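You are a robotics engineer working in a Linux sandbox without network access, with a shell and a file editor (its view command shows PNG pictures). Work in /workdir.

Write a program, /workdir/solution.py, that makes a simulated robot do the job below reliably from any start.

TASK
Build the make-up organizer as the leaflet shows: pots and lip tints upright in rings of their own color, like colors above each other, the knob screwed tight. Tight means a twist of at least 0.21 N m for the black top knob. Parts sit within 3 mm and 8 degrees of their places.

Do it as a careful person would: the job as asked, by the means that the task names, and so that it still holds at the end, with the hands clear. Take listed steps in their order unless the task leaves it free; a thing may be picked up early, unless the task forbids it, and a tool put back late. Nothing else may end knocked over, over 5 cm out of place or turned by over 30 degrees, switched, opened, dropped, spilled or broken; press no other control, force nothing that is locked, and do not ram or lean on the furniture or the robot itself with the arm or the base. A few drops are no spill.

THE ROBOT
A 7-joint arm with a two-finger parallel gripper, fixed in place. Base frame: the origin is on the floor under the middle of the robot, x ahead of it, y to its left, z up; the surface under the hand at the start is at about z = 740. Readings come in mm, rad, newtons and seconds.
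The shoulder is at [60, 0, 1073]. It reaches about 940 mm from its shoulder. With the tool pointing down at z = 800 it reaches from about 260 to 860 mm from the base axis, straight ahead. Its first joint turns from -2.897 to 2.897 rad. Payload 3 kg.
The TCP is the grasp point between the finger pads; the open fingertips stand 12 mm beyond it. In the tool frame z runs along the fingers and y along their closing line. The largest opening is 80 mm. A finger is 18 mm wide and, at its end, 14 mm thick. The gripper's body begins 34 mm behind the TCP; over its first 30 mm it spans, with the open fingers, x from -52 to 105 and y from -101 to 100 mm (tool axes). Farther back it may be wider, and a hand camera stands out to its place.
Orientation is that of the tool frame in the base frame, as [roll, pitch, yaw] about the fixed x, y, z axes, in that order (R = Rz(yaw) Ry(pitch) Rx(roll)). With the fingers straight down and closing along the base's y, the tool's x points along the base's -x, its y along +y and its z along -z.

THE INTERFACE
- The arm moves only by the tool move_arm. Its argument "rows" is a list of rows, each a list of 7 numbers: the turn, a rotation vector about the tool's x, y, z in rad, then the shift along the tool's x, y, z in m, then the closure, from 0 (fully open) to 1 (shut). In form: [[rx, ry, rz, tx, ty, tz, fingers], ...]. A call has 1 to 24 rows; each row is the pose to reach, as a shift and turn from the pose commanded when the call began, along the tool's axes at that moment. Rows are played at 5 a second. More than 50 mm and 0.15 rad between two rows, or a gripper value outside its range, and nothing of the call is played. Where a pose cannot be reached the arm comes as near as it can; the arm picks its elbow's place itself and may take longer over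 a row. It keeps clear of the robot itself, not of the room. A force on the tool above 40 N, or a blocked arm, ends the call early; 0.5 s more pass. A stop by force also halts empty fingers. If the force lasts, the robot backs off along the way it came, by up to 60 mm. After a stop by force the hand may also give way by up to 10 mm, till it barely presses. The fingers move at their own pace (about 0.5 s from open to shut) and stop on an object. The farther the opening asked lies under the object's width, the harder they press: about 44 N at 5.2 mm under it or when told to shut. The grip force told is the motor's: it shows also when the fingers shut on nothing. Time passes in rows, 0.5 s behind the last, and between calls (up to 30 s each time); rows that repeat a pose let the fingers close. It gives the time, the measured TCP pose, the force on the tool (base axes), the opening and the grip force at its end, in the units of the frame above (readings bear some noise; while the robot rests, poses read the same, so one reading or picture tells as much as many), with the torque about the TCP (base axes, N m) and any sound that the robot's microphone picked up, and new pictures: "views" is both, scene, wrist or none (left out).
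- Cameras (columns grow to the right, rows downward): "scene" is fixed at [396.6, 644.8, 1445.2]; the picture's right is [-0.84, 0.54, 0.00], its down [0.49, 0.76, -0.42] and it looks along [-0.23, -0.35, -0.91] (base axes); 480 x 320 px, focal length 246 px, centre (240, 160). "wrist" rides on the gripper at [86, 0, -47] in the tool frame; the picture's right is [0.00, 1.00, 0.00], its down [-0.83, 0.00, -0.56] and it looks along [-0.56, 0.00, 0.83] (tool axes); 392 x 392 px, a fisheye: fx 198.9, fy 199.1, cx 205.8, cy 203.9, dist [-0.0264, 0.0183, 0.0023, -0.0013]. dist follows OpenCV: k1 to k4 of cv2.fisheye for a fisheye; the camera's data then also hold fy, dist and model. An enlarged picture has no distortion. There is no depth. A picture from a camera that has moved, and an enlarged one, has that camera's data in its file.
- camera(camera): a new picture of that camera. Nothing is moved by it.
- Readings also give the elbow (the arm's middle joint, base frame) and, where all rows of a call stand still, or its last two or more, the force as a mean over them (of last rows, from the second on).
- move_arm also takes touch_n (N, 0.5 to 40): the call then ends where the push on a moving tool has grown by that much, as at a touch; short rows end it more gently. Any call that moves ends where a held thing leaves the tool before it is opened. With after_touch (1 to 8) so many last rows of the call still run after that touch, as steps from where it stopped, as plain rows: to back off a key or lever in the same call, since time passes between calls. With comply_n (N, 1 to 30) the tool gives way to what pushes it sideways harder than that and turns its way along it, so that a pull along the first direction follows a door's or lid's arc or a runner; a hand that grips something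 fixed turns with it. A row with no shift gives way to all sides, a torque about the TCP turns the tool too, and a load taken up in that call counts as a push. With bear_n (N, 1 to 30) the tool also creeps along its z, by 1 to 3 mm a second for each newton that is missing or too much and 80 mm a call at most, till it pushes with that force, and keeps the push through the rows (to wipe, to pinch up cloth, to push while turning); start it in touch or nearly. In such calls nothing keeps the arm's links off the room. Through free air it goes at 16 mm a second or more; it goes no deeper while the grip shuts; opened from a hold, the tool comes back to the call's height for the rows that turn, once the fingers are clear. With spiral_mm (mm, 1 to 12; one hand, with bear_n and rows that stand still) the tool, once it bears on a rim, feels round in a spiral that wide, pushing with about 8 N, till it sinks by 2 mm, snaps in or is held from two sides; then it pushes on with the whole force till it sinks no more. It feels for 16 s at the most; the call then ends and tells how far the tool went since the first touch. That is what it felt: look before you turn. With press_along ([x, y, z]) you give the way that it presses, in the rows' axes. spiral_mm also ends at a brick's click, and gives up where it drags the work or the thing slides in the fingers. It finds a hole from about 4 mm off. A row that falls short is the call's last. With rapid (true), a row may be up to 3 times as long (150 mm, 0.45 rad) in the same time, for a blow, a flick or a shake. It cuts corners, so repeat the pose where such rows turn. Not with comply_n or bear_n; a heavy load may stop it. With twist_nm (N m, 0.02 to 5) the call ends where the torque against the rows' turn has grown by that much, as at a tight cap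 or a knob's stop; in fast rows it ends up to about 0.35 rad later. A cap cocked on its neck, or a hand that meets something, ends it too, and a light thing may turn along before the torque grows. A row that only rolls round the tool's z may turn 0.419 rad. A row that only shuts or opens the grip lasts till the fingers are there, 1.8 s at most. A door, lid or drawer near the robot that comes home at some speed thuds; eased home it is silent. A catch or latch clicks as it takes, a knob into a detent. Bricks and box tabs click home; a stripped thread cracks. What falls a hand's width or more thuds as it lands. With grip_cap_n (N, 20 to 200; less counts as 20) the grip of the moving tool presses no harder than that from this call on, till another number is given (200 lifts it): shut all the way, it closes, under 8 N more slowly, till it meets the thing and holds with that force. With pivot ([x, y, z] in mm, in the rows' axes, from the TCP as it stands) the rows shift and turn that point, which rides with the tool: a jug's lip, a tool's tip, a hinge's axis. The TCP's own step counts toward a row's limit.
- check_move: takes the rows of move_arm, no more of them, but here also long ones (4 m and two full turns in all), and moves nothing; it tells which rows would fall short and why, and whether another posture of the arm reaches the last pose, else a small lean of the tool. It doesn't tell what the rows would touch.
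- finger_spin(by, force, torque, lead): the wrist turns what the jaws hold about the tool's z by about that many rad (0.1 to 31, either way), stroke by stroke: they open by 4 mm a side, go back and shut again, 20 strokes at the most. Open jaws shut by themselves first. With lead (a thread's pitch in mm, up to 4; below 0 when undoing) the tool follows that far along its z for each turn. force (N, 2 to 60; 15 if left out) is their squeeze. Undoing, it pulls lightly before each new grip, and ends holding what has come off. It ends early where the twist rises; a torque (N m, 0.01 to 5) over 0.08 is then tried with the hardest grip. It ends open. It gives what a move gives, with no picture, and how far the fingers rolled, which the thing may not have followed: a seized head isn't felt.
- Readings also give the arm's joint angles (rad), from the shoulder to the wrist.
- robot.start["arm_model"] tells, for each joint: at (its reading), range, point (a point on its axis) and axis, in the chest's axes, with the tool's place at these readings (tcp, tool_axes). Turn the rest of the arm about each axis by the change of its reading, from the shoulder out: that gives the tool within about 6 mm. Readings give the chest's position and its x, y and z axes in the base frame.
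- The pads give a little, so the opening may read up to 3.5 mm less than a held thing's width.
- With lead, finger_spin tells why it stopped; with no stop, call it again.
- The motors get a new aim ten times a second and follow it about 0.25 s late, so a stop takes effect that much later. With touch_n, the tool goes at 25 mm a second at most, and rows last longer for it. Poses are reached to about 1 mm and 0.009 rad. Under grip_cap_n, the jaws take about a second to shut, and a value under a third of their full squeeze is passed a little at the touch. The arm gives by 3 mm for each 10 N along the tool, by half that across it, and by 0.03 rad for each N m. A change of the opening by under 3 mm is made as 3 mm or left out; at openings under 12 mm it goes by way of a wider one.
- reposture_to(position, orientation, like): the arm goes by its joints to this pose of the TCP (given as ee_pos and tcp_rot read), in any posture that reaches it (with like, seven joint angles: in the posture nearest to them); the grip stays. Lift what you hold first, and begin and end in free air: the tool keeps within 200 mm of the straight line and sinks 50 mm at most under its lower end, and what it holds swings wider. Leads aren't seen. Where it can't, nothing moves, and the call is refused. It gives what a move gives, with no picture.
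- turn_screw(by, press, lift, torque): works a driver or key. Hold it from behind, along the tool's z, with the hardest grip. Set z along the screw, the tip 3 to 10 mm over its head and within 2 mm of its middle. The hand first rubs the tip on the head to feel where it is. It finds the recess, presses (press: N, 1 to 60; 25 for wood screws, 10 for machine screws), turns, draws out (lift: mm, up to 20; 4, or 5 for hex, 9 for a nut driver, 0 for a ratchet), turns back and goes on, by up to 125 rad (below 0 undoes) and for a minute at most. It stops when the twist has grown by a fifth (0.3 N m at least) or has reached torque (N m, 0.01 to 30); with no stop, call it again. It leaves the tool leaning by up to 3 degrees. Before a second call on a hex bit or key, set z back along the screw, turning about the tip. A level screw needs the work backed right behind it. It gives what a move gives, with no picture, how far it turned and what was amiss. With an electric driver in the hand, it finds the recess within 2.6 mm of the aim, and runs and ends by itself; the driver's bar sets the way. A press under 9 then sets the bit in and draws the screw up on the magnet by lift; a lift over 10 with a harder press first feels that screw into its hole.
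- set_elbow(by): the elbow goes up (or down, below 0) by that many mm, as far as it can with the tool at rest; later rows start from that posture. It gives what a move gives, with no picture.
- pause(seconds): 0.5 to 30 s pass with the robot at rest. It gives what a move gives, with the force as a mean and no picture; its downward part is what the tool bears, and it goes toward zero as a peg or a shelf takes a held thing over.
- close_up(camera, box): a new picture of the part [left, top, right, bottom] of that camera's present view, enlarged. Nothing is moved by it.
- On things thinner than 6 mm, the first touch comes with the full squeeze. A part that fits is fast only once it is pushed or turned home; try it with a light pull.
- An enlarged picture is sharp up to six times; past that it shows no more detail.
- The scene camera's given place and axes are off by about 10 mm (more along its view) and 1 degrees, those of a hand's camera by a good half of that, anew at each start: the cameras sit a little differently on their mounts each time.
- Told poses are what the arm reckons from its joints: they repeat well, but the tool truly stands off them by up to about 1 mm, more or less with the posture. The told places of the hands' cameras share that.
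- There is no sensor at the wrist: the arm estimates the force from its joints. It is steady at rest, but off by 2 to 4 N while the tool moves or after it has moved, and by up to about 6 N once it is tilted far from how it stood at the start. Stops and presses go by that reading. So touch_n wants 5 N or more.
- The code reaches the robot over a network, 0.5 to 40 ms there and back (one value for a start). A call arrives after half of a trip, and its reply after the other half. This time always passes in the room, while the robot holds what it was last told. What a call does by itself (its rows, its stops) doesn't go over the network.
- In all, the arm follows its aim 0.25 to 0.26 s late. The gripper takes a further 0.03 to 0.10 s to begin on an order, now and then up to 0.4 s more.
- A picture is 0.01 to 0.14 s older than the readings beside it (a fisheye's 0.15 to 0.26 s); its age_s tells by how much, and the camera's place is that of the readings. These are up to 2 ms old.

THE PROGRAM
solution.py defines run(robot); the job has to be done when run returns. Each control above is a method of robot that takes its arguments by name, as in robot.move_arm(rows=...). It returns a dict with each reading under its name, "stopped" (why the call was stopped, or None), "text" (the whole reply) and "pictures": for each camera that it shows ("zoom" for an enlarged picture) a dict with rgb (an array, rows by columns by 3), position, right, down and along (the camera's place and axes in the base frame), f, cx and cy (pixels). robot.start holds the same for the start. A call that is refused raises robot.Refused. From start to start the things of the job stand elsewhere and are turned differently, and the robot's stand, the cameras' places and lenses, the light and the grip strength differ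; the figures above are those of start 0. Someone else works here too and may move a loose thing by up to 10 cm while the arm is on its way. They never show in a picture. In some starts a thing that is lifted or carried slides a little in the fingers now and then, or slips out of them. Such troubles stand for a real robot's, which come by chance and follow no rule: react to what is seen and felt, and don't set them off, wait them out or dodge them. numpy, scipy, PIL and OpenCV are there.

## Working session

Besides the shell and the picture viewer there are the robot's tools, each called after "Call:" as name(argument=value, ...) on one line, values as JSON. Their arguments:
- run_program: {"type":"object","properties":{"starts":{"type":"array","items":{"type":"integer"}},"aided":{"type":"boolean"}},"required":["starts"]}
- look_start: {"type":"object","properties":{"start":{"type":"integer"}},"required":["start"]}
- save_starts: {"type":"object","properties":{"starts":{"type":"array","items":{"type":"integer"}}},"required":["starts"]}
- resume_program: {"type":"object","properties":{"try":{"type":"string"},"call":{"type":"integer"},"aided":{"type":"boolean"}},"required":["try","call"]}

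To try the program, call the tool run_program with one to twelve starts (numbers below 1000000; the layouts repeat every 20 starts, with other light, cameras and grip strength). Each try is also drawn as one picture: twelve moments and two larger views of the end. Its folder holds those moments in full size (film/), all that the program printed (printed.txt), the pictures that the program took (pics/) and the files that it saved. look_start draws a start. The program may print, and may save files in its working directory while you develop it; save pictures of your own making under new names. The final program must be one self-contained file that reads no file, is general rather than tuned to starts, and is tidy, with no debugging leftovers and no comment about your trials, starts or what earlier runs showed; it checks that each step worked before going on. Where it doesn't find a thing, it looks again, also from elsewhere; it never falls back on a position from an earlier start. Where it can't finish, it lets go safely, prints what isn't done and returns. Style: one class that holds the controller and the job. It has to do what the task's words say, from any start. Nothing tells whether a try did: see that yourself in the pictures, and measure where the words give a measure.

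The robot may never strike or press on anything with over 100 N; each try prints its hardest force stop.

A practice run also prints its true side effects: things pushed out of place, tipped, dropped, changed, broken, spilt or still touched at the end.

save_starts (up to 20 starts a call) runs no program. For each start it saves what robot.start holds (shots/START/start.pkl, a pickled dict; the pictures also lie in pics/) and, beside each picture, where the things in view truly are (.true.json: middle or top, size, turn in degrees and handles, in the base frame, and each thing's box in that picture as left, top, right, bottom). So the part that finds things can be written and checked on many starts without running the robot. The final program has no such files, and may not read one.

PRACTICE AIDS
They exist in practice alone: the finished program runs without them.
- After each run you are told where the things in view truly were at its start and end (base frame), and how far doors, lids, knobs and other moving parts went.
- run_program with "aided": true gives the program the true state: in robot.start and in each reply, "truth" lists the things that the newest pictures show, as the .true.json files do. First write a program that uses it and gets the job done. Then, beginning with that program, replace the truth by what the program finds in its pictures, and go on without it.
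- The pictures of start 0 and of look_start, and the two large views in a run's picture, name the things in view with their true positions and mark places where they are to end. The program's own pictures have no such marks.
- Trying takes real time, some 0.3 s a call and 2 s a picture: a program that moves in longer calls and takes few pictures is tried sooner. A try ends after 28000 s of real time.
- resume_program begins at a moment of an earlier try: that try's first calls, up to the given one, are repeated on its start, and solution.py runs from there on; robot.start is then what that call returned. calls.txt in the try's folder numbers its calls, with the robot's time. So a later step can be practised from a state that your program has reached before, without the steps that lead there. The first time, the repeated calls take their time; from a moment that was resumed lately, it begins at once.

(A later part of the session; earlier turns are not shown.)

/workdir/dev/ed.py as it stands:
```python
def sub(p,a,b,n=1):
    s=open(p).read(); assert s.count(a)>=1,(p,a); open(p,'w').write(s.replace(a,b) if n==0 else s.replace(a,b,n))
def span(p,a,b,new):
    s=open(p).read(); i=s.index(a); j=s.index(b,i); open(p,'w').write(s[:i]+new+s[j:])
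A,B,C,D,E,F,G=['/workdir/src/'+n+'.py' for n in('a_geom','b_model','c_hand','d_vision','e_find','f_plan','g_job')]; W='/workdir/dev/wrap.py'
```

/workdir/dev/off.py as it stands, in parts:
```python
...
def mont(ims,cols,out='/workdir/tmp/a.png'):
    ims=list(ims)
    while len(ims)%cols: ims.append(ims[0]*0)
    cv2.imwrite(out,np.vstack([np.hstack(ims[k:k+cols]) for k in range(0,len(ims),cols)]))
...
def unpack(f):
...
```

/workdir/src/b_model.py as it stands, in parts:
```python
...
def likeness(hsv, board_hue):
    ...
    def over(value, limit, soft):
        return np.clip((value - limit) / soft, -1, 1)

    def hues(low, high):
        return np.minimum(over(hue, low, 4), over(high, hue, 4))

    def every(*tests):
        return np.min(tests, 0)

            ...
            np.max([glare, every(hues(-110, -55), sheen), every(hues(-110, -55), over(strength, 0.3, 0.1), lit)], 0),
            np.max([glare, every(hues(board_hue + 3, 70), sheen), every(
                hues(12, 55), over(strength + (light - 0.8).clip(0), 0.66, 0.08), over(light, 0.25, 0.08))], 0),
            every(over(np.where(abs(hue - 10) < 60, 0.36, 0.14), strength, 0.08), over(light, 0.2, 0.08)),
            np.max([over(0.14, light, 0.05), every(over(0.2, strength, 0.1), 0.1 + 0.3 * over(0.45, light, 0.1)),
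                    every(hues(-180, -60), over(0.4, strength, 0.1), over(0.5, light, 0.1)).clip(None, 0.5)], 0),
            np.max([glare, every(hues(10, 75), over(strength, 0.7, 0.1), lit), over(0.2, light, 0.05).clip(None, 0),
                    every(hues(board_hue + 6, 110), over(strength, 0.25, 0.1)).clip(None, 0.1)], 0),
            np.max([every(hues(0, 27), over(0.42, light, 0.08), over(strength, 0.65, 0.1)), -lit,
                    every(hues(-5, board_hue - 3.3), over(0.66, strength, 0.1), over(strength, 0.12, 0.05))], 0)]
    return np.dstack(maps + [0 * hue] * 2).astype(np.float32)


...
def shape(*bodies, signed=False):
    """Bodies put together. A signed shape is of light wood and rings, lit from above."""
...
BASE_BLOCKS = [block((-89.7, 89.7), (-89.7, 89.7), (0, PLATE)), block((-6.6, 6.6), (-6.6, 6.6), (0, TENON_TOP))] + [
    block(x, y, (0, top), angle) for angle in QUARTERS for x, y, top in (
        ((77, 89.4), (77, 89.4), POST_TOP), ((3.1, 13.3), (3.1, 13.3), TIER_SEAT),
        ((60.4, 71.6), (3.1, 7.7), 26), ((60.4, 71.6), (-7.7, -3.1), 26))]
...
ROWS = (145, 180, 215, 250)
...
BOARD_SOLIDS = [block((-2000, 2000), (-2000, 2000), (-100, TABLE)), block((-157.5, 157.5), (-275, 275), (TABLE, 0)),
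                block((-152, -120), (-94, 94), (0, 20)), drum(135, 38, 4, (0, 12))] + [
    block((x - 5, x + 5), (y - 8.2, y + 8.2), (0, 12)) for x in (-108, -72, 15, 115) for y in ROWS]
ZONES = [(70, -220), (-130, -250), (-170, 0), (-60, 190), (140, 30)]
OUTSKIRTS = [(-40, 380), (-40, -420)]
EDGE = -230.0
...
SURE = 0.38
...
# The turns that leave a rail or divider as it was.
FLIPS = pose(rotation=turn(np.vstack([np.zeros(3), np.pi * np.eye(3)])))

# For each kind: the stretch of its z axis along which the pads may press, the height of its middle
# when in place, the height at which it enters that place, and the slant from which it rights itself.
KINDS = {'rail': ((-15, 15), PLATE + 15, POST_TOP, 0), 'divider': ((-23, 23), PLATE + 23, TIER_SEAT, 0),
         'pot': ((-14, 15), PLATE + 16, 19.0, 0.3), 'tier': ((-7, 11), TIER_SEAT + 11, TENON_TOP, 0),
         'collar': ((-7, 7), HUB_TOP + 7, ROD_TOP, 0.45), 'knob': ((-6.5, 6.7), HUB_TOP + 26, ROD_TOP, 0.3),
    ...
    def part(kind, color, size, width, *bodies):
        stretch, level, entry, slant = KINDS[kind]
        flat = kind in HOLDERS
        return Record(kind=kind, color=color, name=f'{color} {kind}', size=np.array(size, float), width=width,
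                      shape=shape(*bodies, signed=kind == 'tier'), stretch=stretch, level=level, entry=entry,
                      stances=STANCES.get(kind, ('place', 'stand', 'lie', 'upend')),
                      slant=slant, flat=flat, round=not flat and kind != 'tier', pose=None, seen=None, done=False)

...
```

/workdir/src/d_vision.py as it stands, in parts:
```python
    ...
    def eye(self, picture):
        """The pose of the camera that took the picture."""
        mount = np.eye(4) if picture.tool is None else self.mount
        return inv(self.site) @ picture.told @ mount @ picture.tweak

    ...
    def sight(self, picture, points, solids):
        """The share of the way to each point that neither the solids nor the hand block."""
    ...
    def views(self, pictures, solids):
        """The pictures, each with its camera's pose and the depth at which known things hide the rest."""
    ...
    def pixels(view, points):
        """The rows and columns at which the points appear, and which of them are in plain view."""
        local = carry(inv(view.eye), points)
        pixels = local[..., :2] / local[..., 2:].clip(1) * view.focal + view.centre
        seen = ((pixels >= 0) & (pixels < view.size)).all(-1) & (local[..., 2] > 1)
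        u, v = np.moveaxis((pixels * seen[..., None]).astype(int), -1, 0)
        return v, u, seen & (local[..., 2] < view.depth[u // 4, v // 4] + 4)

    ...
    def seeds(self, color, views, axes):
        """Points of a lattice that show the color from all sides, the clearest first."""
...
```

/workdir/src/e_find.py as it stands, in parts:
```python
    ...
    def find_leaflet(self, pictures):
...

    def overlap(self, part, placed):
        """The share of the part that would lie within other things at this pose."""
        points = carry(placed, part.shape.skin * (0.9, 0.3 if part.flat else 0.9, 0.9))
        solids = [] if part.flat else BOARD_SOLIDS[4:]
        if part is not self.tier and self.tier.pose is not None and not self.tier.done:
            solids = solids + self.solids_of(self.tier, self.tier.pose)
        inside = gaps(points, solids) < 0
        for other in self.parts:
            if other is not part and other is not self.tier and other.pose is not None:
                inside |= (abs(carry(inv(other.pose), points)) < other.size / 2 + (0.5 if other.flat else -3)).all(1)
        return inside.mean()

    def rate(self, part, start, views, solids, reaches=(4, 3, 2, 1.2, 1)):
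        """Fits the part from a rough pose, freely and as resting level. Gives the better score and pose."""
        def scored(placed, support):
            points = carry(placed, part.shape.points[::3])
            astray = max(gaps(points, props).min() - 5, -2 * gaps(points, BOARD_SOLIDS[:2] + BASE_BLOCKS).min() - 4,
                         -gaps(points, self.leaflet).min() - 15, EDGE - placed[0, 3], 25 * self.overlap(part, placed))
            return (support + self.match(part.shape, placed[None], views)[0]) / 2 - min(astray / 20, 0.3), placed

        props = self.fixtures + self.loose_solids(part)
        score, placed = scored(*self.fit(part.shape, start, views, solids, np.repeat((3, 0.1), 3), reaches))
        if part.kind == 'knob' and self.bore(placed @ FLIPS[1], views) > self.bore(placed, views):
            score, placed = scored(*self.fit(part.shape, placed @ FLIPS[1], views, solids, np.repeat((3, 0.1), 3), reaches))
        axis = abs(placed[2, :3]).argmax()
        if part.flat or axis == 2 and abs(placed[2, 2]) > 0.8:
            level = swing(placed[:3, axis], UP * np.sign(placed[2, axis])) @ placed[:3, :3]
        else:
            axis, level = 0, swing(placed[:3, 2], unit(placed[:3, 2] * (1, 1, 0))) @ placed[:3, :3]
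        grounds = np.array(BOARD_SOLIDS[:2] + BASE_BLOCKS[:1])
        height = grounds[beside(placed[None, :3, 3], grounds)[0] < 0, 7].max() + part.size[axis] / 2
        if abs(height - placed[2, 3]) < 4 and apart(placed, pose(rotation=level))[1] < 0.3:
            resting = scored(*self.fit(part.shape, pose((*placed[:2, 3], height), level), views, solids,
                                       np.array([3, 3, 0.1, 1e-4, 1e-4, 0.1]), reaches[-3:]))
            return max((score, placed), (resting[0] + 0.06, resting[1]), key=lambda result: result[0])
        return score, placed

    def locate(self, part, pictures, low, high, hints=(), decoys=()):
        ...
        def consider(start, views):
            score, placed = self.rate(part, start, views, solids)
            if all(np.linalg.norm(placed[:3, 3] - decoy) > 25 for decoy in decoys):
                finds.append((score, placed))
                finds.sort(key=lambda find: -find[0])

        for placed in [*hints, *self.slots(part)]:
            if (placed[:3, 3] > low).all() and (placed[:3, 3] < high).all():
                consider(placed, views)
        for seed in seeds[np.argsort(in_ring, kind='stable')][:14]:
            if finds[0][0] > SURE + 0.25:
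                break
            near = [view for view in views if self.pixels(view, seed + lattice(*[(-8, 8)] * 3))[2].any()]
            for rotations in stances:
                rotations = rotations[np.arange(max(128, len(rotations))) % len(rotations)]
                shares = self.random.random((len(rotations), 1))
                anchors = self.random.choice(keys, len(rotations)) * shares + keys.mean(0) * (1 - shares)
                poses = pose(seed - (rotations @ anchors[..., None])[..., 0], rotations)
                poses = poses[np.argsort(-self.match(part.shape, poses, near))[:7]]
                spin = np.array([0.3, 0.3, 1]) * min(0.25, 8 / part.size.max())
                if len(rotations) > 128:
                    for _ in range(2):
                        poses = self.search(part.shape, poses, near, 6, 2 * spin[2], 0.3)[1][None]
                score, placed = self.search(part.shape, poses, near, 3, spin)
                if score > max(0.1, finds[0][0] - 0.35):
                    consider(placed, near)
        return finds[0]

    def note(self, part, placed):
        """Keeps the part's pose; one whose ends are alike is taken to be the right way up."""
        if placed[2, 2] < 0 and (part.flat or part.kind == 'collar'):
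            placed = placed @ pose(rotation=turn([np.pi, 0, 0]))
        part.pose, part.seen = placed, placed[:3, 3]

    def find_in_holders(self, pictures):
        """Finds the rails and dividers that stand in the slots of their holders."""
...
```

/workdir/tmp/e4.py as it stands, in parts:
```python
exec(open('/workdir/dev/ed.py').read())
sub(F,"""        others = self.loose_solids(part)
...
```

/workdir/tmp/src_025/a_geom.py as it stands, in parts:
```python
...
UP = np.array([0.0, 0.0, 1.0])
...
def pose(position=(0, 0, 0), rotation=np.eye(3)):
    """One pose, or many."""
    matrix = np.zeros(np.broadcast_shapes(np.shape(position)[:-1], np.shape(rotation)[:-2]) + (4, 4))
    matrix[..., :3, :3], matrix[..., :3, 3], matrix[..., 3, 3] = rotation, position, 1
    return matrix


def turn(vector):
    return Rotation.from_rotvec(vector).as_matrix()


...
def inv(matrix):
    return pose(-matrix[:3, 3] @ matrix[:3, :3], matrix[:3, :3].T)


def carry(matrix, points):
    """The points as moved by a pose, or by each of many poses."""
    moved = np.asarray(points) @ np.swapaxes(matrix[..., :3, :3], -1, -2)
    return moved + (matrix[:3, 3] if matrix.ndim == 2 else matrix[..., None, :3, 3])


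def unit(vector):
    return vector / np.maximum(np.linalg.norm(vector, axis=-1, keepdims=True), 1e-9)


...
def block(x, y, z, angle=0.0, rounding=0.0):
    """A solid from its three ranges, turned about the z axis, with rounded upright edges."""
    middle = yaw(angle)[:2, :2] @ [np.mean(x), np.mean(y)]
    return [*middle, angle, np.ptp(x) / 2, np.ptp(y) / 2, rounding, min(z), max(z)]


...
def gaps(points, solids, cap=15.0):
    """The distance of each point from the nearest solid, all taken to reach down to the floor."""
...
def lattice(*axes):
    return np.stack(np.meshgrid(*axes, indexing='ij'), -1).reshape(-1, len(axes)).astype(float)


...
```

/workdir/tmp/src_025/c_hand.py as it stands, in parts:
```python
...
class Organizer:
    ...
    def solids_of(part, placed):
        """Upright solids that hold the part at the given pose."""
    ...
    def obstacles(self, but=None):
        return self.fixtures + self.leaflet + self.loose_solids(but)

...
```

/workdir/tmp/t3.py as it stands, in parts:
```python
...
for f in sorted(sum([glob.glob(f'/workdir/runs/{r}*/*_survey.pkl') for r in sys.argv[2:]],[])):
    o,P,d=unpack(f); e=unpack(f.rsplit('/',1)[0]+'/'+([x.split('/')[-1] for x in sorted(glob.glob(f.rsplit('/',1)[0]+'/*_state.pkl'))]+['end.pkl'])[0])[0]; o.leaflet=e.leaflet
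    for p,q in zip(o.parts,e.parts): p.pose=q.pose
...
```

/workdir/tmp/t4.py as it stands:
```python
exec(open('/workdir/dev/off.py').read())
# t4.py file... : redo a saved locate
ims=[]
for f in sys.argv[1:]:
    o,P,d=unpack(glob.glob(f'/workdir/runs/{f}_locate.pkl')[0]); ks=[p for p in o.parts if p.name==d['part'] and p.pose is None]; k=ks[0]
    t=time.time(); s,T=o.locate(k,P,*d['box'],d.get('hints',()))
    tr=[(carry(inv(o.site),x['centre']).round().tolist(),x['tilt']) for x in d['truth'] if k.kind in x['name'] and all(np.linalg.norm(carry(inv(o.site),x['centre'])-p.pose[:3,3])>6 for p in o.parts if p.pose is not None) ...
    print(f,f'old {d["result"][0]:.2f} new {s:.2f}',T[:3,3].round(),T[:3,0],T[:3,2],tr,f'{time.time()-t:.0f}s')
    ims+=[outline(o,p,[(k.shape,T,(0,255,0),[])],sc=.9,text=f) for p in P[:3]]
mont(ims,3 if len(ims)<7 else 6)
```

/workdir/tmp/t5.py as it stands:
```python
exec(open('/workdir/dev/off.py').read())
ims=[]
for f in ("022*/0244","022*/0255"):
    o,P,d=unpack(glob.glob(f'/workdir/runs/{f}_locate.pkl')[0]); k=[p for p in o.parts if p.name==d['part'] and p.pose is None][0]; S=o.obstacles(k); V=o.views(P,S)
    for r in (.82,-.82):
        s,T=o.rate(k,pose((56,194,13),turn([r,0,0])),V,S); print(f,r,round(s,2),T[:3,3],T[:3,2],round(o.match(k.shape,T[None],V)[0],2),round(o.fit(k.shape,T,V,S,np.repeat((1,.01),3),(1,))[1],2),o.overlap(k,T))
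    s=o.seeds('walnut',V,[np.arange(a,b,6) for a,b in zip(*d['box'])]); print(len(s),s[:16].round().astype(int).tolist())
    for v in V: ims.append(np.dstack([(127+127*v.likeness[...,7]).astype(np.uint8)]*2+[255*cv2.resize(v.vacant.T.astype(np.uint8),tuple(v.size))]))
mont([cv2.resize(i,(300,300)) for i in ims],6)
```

View /workdir/tmp/a.png

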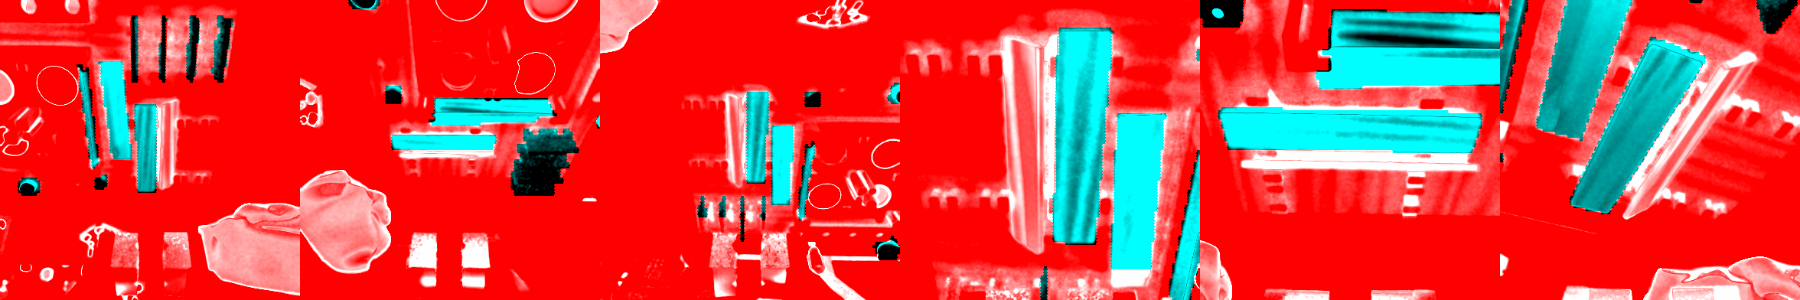

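```bash
cd /workdir && cat > tmp/t6.py <<'E'
exec(open('/workdir/dev/off.py').read())
import matplotlib; matplotlib.use('Agg'); import matplotlib.pyplot as plt
R=[];Bd=[];Wh=[]
def grab(o,P,extra=()):
    for p in P:
        v=o.views([p],o.obstacles())[0]
        for k in [k for k in o.parts if k.flat and k.pose is not None]:
            X=carry(k.pose,k.shape.skin*[.95,1,.85]); N=k.shape.normals@k.pose[:3,:3].T; X=np.where(abs(k.shape.normals[:,2:])>.9,carry(k.pose,k.shape.skin*[.95,.4,1]),X)
            a,b,s=o.pixels(v,X); s&=((unit(v.eye[:3,3]-X)*N).sum(1)>.3)&(o.sight(p,X+N,o.obstacles(k))>1)&(X[:,2]>6)
            (R if k.kind=='rail' else Wh).append(np.c_[v.hsv[a,b],0*a+o.board_hue,N[:,2]][s])
        X=lattice(np.arange(-150,150,7),np.arange(95,270,7),[0]); a,b,s=o.pixels(v,X)
        for d in ((3,0,0),(-3,0,0),(0,3,0),(0,-3,0)): s&=o.sight(p,X+d+.5*UP,o.obstacles())>1
        Bd.append(np.c_[v.hsv[a,b],0*a+o.board_hue,0*a+1][s])
for f in sorted(glob.glob('/workdir/runs/02[235]*/*_survey.pkl')):
    o,P,d=unpack(f); e=unpack(sorted(glob.glob(f.rsplit('/',1)[0]+'/*_state.pkl'))[0])[0]; e.mount=o.mount; grab(e,P[::2])
for n in ('0244','0255','0290','0410'):
    o,P,d=unpack(glob.glob(f'/workdir/runs/022*/{n}_locate.pkl')[0]); k=[p for p in o.parts if p.name==d['part'] and p.pose is None][0]
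    if n<'0260': k.pose=pose((55.2,193,13),turn([.83,0,0]))
    grab(o,P*3)
R,Bd,Wh=[np.vstack(x) for x in (R,Bd,Wh)]; pickle.dump((R,Bd,Wh),open('/workdir/tmp/col.pkl','wb'))
fig,ax=plt.subplots(1,3,figsize=(16,5.5))
for D,c in((Bd,'gold'),(R,'brown'),(Wh,'blue')):
    D=D[np.random.permutation(len(D))[:5000]]; h=(D[:,0]+180)%360-180-D[:,3]
    ax[0].plot(h,D[:,2],'.',c=c,ms=1.2); ax[1].plot(h,D[:,1],'.',c=c,ms=1.2); ax[2].plot(D[:,1],D[:,2],'.',c=c,ms=1.2)
for a,l in zip(ax,('dh-light','dh-sat','sat-light')): a.set_title(l); a.grid()
ax[0].set_xlim(-35,15); ax[1].set_xlim(-35,15); plt.tight_layout(); plt.savefig('/workdir/tmp/a.png',dpi=85)
E
python tmp/t6.py
```

```text
Traceback (most recent call last):
  File "/workdir/tmp/t6.py", line 2, in <module>
    import matplotlib; matplotlib.use('Agg'); import matplotlib.pyplot as plt
    ^^^^^^^^^^^^^^^^^
ModuleNotFoundError: No module named 'matplotlib'
```

View /workdir/tmp/a.png

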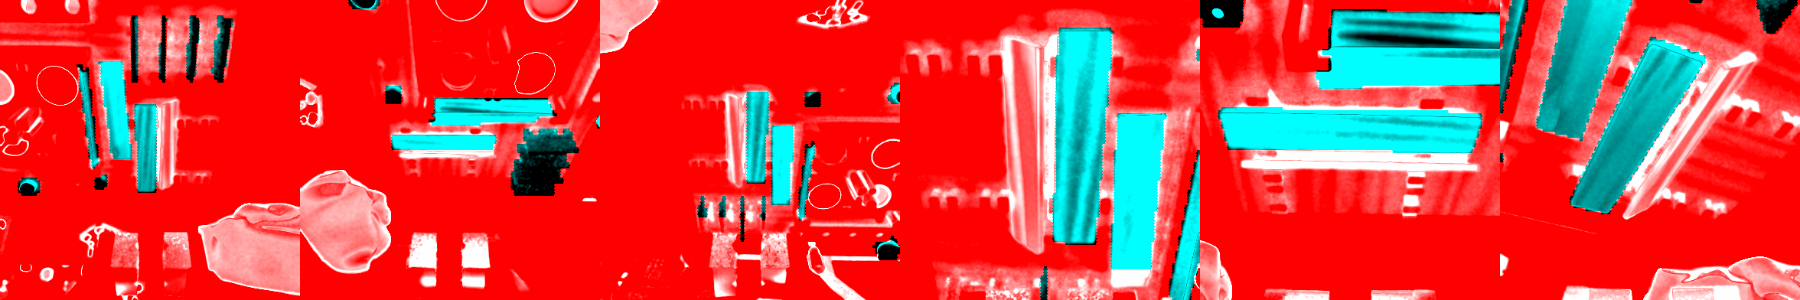

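```bash
cd /workdir && python - <<'E'
s=open('/workdir/tmp/t6.py').read()
s=s.replace("import matplotlib; matplotlib.use('Agg'); import matplotlib.pyplot as plt\n","")
s=s[:s.index('fig,ax=')]+'''
ims=[]
for (i,j,xr,yr) in ((0,2,(-30,12),(0,1)),(0,1,(-30,12),(0,1)),(1,2,(0,1),(0,1))):
    im=np.full((500,500,3),255,np.uint8)
    for x in (np.arange(-30,13,5) if i==0 else np.arange(0,1,.1)): u=int((x-xr[0])/np.ptp(xr)*499); im[:,u]=220; cv2.putText(im,f'{x:.1f}'.rstrip('0'),(u,495),0,.35,(0,0,0))
    for y in np.arange(0,1,.1): w=int(499-y*499); im[w]=220; cv2.putText(im,f'{y:.1f}',(0,w),0,.35,(0,0,0))
    for D,c in ((Bd,(0,190,255)),(R,(0,0,170)),(Wh,(255,60,0))):
        D=D[np.random.permutation(len(D))[:9000]].copy(); D[:,0]=(D[:,0]+180)%360-180-D[:,3]
        im[(499-D[:,j]*499).astype(int).clip(0,499),((D[:,i]-xr[0])/np.ptp(xr)*499).astype(int).clip(0,499)]=c
    ims.append(im)
mont(ims,3)
'''
open('/workdir/tmp/t6.py','w').write(s)
E
python tmp/t6.py
```

```text
(no output)
```

View /workdir/tmp/a.png

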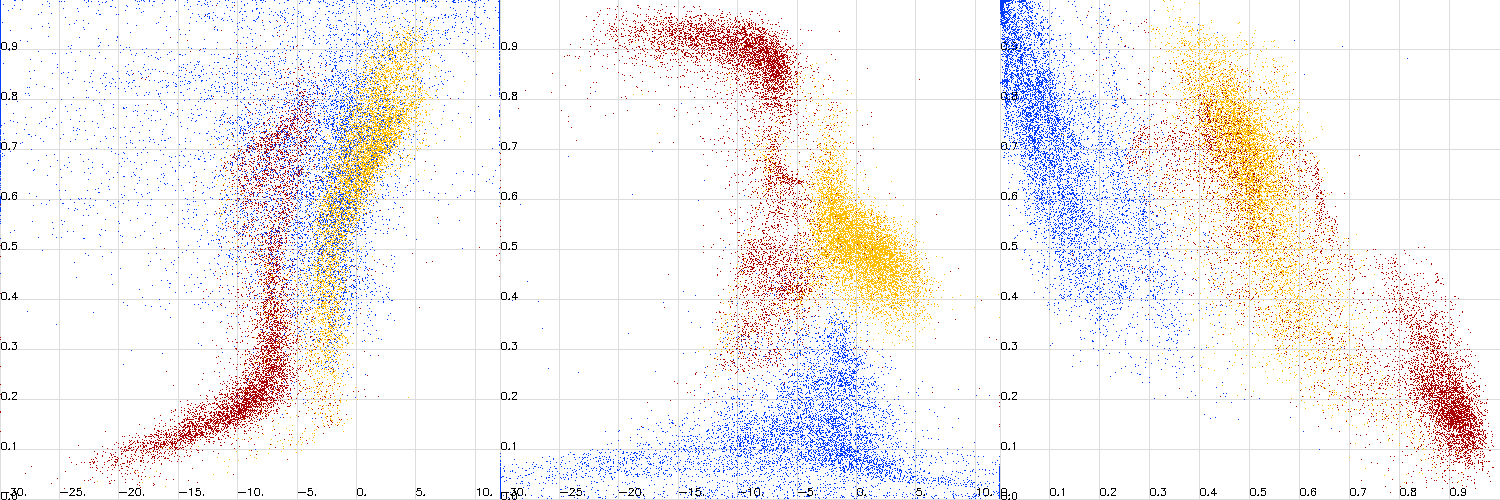

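```bash
cd /workdir && python - <<'E'
exec(open('/workdir/dev/ed.py').read())
span(B,"            np.max([every(hues(0, 27)","    return np.dstack(maps","""            np.maximum(over(0.08, light, 0.03).clip(None, 0.2), every(
                over(board_hue + np.interp(light, (0.05, 0.16, 0.55, 1), (-11, -4.7, -4.7, 1)), hue, 1.7),
                over(hue, board_hue + np.interp(light, (0.1, 0.25), (-30, -17)), 4), over(strength, 0.2, 0.06)))]
""")
E
python tmp/t4.py "022*/0244" "022*/0255" "022*/0410" "022*/0160" "022*/0130" "022*/0191" "022*/0170" "022*/0290"; cat > tmp/t8.py <<'E'
exec(open('/workdir/dev/off.py').read())
for f in sorted(glob.glob('/workdir/runs/02[235]*/*_survey.pkl')):
    o,P,d=unpack(f); o.find_leaflet(P); M=[]; m=o.match; o.match=lambda *a:(M.append(round(float(m(*a)[0]),2)),m(*a))[1]; F=[]; ff=o.fit; o.fit=lambda *a:(lambda r:(F.append(round(float(r[1]),2)),r)[1])(ff(*a)); o.find_in_holders(P); print(f.split('/')[-2],F,M)
E
python tmp/t8.py
```

```text
022*/0244 old 0.48 new 0.66 [ 55. 189.   3.] [-1. -0.  0.] [-0.  1.  0.] [([56.0, 194.0, 15.0], 47)] 1s
022*/0255 old 0.44 new 0.50 [ 54. 190.   4.] [-1.   -0.03  0.03] [-0.03  1.    0.04] [([56.0, 194.0, 15.0], 47)] 10s
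022*/0410 old 0.52 new 0.64 [ 55. 189.   2.] [ 1.   -0.01 -0.  ] [ 0.01  1.   -0.  ] [([56.0, 194.0, 15.0], 45), ([116.0, 205.0, 86.0], 90)] 1s
022*/0160 old 0.46 new 0.70 [  4. 116.   3.] [-1.   -0.04 -0.  ] [ 0.04 -1.   -0.  ] [([5.0, 117.0, 5.0], 90)] 1s
022*/0130 old 0.61 new 0.74 [ 62. 158.  16.] [ 1.   -0.01  0.01] [0.01 1.   0.06] [([62.0, 159.0, 17.0], 90)] 1s
022*/0191 old 0.61 new 0.68 [ 56. 195.  15.] [ 1.    0.   -0.01] [ 0.01 -0.08  1.  ] [([55.0, 194.0, 18.0], 0)] 3s
022*/0170 old 0.59 new 0.76 [  5. 116.   3.] [1.   0.05 0.  ] [ 0.05 -1.    0.  ] [([5.0, 117.0, 5.0], 90)] 1s
022*/0290 old 0.68 new 0.79 [ 51. 114.   3.] [ 1.    0.04 -0.  ] [ 0.04 -1.   -0.  ] [([56.0, 194.0, 15.0], 47), ([51.0, 115.0, 4.0], 90)] 1s
022_start22 [0.49, 0.4, 0.39, 0.54, 0.58, 0.62, 0.62, 0.6] [0.38, 0.67, 0.7, 0.51, 0.59, 0.76, 0.76, 0.66]
023_start28 [0.57, 0.56, 0.52, 0.65, 0.64, 0.68, 0.74, 0.69] [0.32, 0.53, 0.64, 0.5, 0.59, 0.75, 0.81, 0.66]
025_start100 [0.6, 0.55, 0.55, 0.62, 0.6, 0.62, 0.61, 0.53] [0.27, 0.44, 0.54, 0.51, 0.86, 0.86, 0.88, 0.66]
025_start106 [0.7, 0.65, 0.66, 0.64, 0.62, 0.63, 0.61, 0.6] [0.56, 0.6, 0.58, 0.54, 0.59, 0.59, 0.5, 0.62]
025_start111 [0.52, 0.45, 0.42, 0.53, 0.59, 0.58, 0.57, 0.51] [0.49, 0.55, 0.52, 0.46, 0.73, 0.58, 0.62, 0.63]
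025_start112 [0.68, 0.65, 0.57, 0.57, 0.54, 0.55, 0.64, 0.63] [0.43, 0.51, 0.61, 0.64, 0.19, 0.32, 0.61, 0.85]
025_start115 [0.65, 0.61, 0.61, 0.67, 0.56, 0.58, 0.68, 0.69] [0.51, 0.62, 0.74, 0.59, -0.12, 0.22, 0.63, 0.59]
025_start117 [0.6, 0.54, 0.54, 0.63, 0.53, 0.58, 0.59, 0.59] [0.47, 0.53, 0.58, 0.52, 0.23, 0.87, 0.79, 0.63]
025_start119 [0.54, 0.46, 0.42, 0.56, 0.58, 0.57, 0.58, 0.57] [0.43, 0.58, 0.52, 0.5, 0.68, 0.53, 0.61, 0.61]
025_start23 [0.56, 0.48, 0.47, 0.58, 0.49, 0.49, 0.46, 0.47] [0.48, 0.59, 0.57, 0.55, 0.63, 0.68, 0.73, 0.63]
```

```bash
cd /workdir && python - <<'E'
exec(open('/workdir/dev/ed.py').read())
span(E,"    def overlap(self","    def rate(self",'''    def overlap(self, part, placed):
        """A rough measure, in mm, of how far the part would reach into other things at this pose."""
        points = part.shape.skin * 0.9
        if part.flat:
            points = lattice(*[np.arange(1 - side / 2, side / 2, 2.5) for side in part.size * (1, 0.4, 1)])
        points = carry(placed, points)
        inside = np.zeros(len(points), bool)
        for other in self.parts:
            if other is part or other.pose is None:
                continue
            if other is not self.tier:
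                inside |= (abs(carry(inv(other.pose), points)) < other.size / 2 + (0.5 if other.flat else -3)).all(1)
            elif not other.done:
                inside |= gaps(points, self.solids_of(other, other.pose)) < 0
        return max(25 * inside.mean(), -5 * gaps(points, CLIP_JAWS).min() - 6, -2 * gaps(points, GROUND).min() - 2)

''')
span(E,"            astray = max(gaps","            return (support","""            astray = max(gaps(points, props).min() - 5, -gaps(points, self.leaflet).min() - 15, EDGE - placed[0, 3],
                         self.overlap(part, placed))
""")
sub(B,"ZONES = [","""GROUND = BOARD_SOLIDS[:2] + BASE_BLOCKS
CLIP_JAWS = [block((x - 5, x + 5), (y + 3.2 * side, y + 8.2 * side), (0, 12))
             for x in (-108, -72, 15, 115) for y in ROWS for side in (1, -1)]
ZONES = [""")
sub(E,"""        for seed in seeds[np.argsort(in_ring, kind='stable')][:14]:
            if finds[0][0] > SURE + 0.25:
""","""        for count, seed in enumerate(seeds[np.argsort(in_ring, kind='stable')][:14]):
            if finds[0][0] > SURE + (0.37 if part.flat and count < 3 else 0.25):
""")
E
python tmp/t4.py "022*/0244" "022*/0255" "022*/0410" "022*/0160" "022*/0130" "022*/0191" "023_start28/0334" "023_start28/0365" "023_start28/0439"; python tmp/t5.py | grep 022
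```

```text
022*/0244 old 0.48 new 0.53 [ 55. 192.  13.] [-1.  0. -0.] [-0.   -0.75  0.66] [([56.0, 194.0, 15.0], 47)] 14s
022*/0255 old 0.44 new 0.33 [ 13. 191.   3.] [1.   0.01 0.  ] [-0.01  1.    0.  ] [([56.0, 194.0, 15.0], 47)] 13s
022*/0410 old 0.52 new 0.63 [ 26. 192.  14.] [ 1.   -0.01 -0.  ] [-0.   -0.71  0.71] [([56.0, 194.0, 15.0], 45), ([116.0, 205.0, 86.0], 90)] 6s
022*/0160 old 0.46 new 0.70 [  4. 116.   3.] [-1.   -0.04 -0.  ] [ 0.04 -1.   -0.  ] [([5.0, 117.0, 5.0], 90)] 4s
022*/0130 old 0.61 new 0.74 [ 62. 158.  16.] [ 1.   -0.01  0.01] [0.01 1.   0.06] [([62.0, 159.0, 17.0], 90)] 3s
022*/0191 old 0.61 new 0.68 [ 56. 195.  15.] [ 1.    0.   -0.01] [ 0.01 -0.08  1.  ] [([55.0, 194.0, 18.0], 0)] 4s
023_start28/0334 old 0.56 new 0.80 [-124.  231.   23.] [-0.98  0.02 -0.21] [-0.11  0.81  0.58] [([-124.0, 231.0, 24.0], 55)] 2s
023_start28/0365 old 0.71 new 0.71 [-91. 252.  23.] [ 1.   -0.01 -0.01] [0.01 0.13 0.99] [([-91.0, 252.0, 26.0], 8)] 4s
023_start28/0439 old 0.79 new 0.85 [-125.  235.   12.] [-0.96 -0.09 -0.28] [ 0.09 -1.    0.02] [([-126.0, 235.0, 13.0], 91)] 2s
022*/0244 0.82 0.49 [ 55.17 192.44  13.01] [ 0.   -0.74  0.67] 0.4 0.58 0.0
022*/0244 -0.82 0.07 [ 56.23 193.07   8.32] [-0.    0.79  0.62] 0.38 0.36 6.309926450426332
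022*/0255 0.82 0.52 [ 55.12 193.07  13.26] [-0.   -0.74  0.67] 0.45 0.61 0.0
022*/0255 -0.82 0.03 [ 55.84 194.     8.25] [-0.01  0.78  0.62] 0.18 0.22 3.1482103420983663
```

```bash
cd /workdir && python - <<'E'
exec(open('/workdir/dev/ed.py').read())
sub(E,"""                    consider(placed, near)
        return finds[0]
""","""                    consider(placed, near)
        for _ in range(3 * part.flat):
            score, placed = finds[0]
            for change in NEAR_MISSES if 0 < score < SURE + 0.37 else ():
                consider(placed @ change, views)
            if finds[0][0] < score + 0.02:
                break
        return finds[0]
""")
sub(B,"""FLIPS = pose(rotation=turn(np.vstack([np.zeros(3), np.pi * np.eye(3)])))
""","""FLIPS = pose(rotation=turn(np.vstack([np.zeros(3), np.pi * np.eye(3)])))
# The ways in which a rough fit of one may be off: along its length, or rolled about a long edge.
NEAR_MISSES = [pose((shift, 0, 0)) for shift in np.arange(-45, 46, 6)] + [
    pose((0, 0, edge), turn([roll, 0, 0])) @ pose((0, 0, -edge))
    for edge in (-15, 0, 15) for roll in (-0.9, -0.45, 0.45, 0.9, 1.57)]
""")
E
python tmp/t4.py "022*/0244" "022*/0255" "022*/0410" "022*/0160" "022*/0130" "022*/0191" "022*/0244" "022*/0255"
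```

```text
022*/0244 old 0.48 new 0.53 [ 55. 192.  13.] [-1.  0. -0.] [-0.   -0.73  0.68] [([56.0, 194.0, 15.0], 47)] 16s
022*/0255 old 0.44 new 0.33 [ 13. 191.   3.] [1.   0.01 0.  ] [-0.01  1.    0.  ] [([56.0, 194.0, 15.0], 47)] 15s
022*/0410 old 0.52 new 0.63 [ 26. 192.  14.] [ 1.   -0.01 -0.  ] [-0.   -0.71  0.71] [([56.0, 194.0, 15.0], 45), ([116.0, 205.0, 86.0], 90)] 7s
022*/0160 old 0.46 new 0.70 [  5. 116.   3.] [-1.   -0.04 -0.  ] [ 0.04 -1.   -0.  ] [([5.0, 117.0, 5.0], 90)] 6s
022*/0130 old 0.61 new 0.74 [ 62. 158.  16.] [ 1.   -0.01  0.01] [0.01 1.   0.06] [([62.0, 159.0, 17.0], 90)] 5s
022*/0191 old 0.61 new 0.68 [ 55. 195.  15.] [ 1.   -0.01  0.01] [-0.01 -0.08  1.  ] [([55.0, 194.0, 18.0], 0)] 5s
022*/0244 old 0.48 new 0.53 [ 55. 192.  13.] [-1.  0. -0.] [-0.   -0.73  0.68] [([56.0, 194.0, 15.0], 47)] 17s
022*/0255 old 0.44 new 0.33 [ 13. 191.   3.] [1.   0.01 0.  ] [-0.01  1.    0.  ] [([56.0, 194.0, 15.0], 47)] 15s
```

```bash
cd /workdir && wc -l src/*.py dev/wrap.py && cat dev/build.sh && ls runs | tail -20
```

```text
  167 src/a_geom.py
  192 src/b_model.py
  239 src/c_hand.py
  190 src/d_vision.py
  261 src/e_find.py
  209 src/f_plan.py
  293 src/g_job.py
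  134 dev/wrap.py
 1685 total
#!/bin/bash
# build.sh [final | state.pkl | -] [extra python line]
cd /workdir; cat src/*.py > solution.py
[ "$1" = final ] && exit
cat dev/wrap.py >> solution.py
[ -n "$1" ] && [ "$1" != - ] && python -c "import base64,zlib;print('RESUME=%r'%base64.b64encode(zlib.compress(open('$1','rb').read())))" >> solution.py
[ -n "$2" ] && echo "$2" >> solution.py
python -m py_compile solution.py
017_start20
017_start5
017_start9
018_start0
018_start2
018_start9
019_start1
020_start1
021_start0
022_start22
023_start23
023_start28
025_start100
025_start106
025_start111
025_start112
025_start115
025_start117
025_start119
025_start23
```

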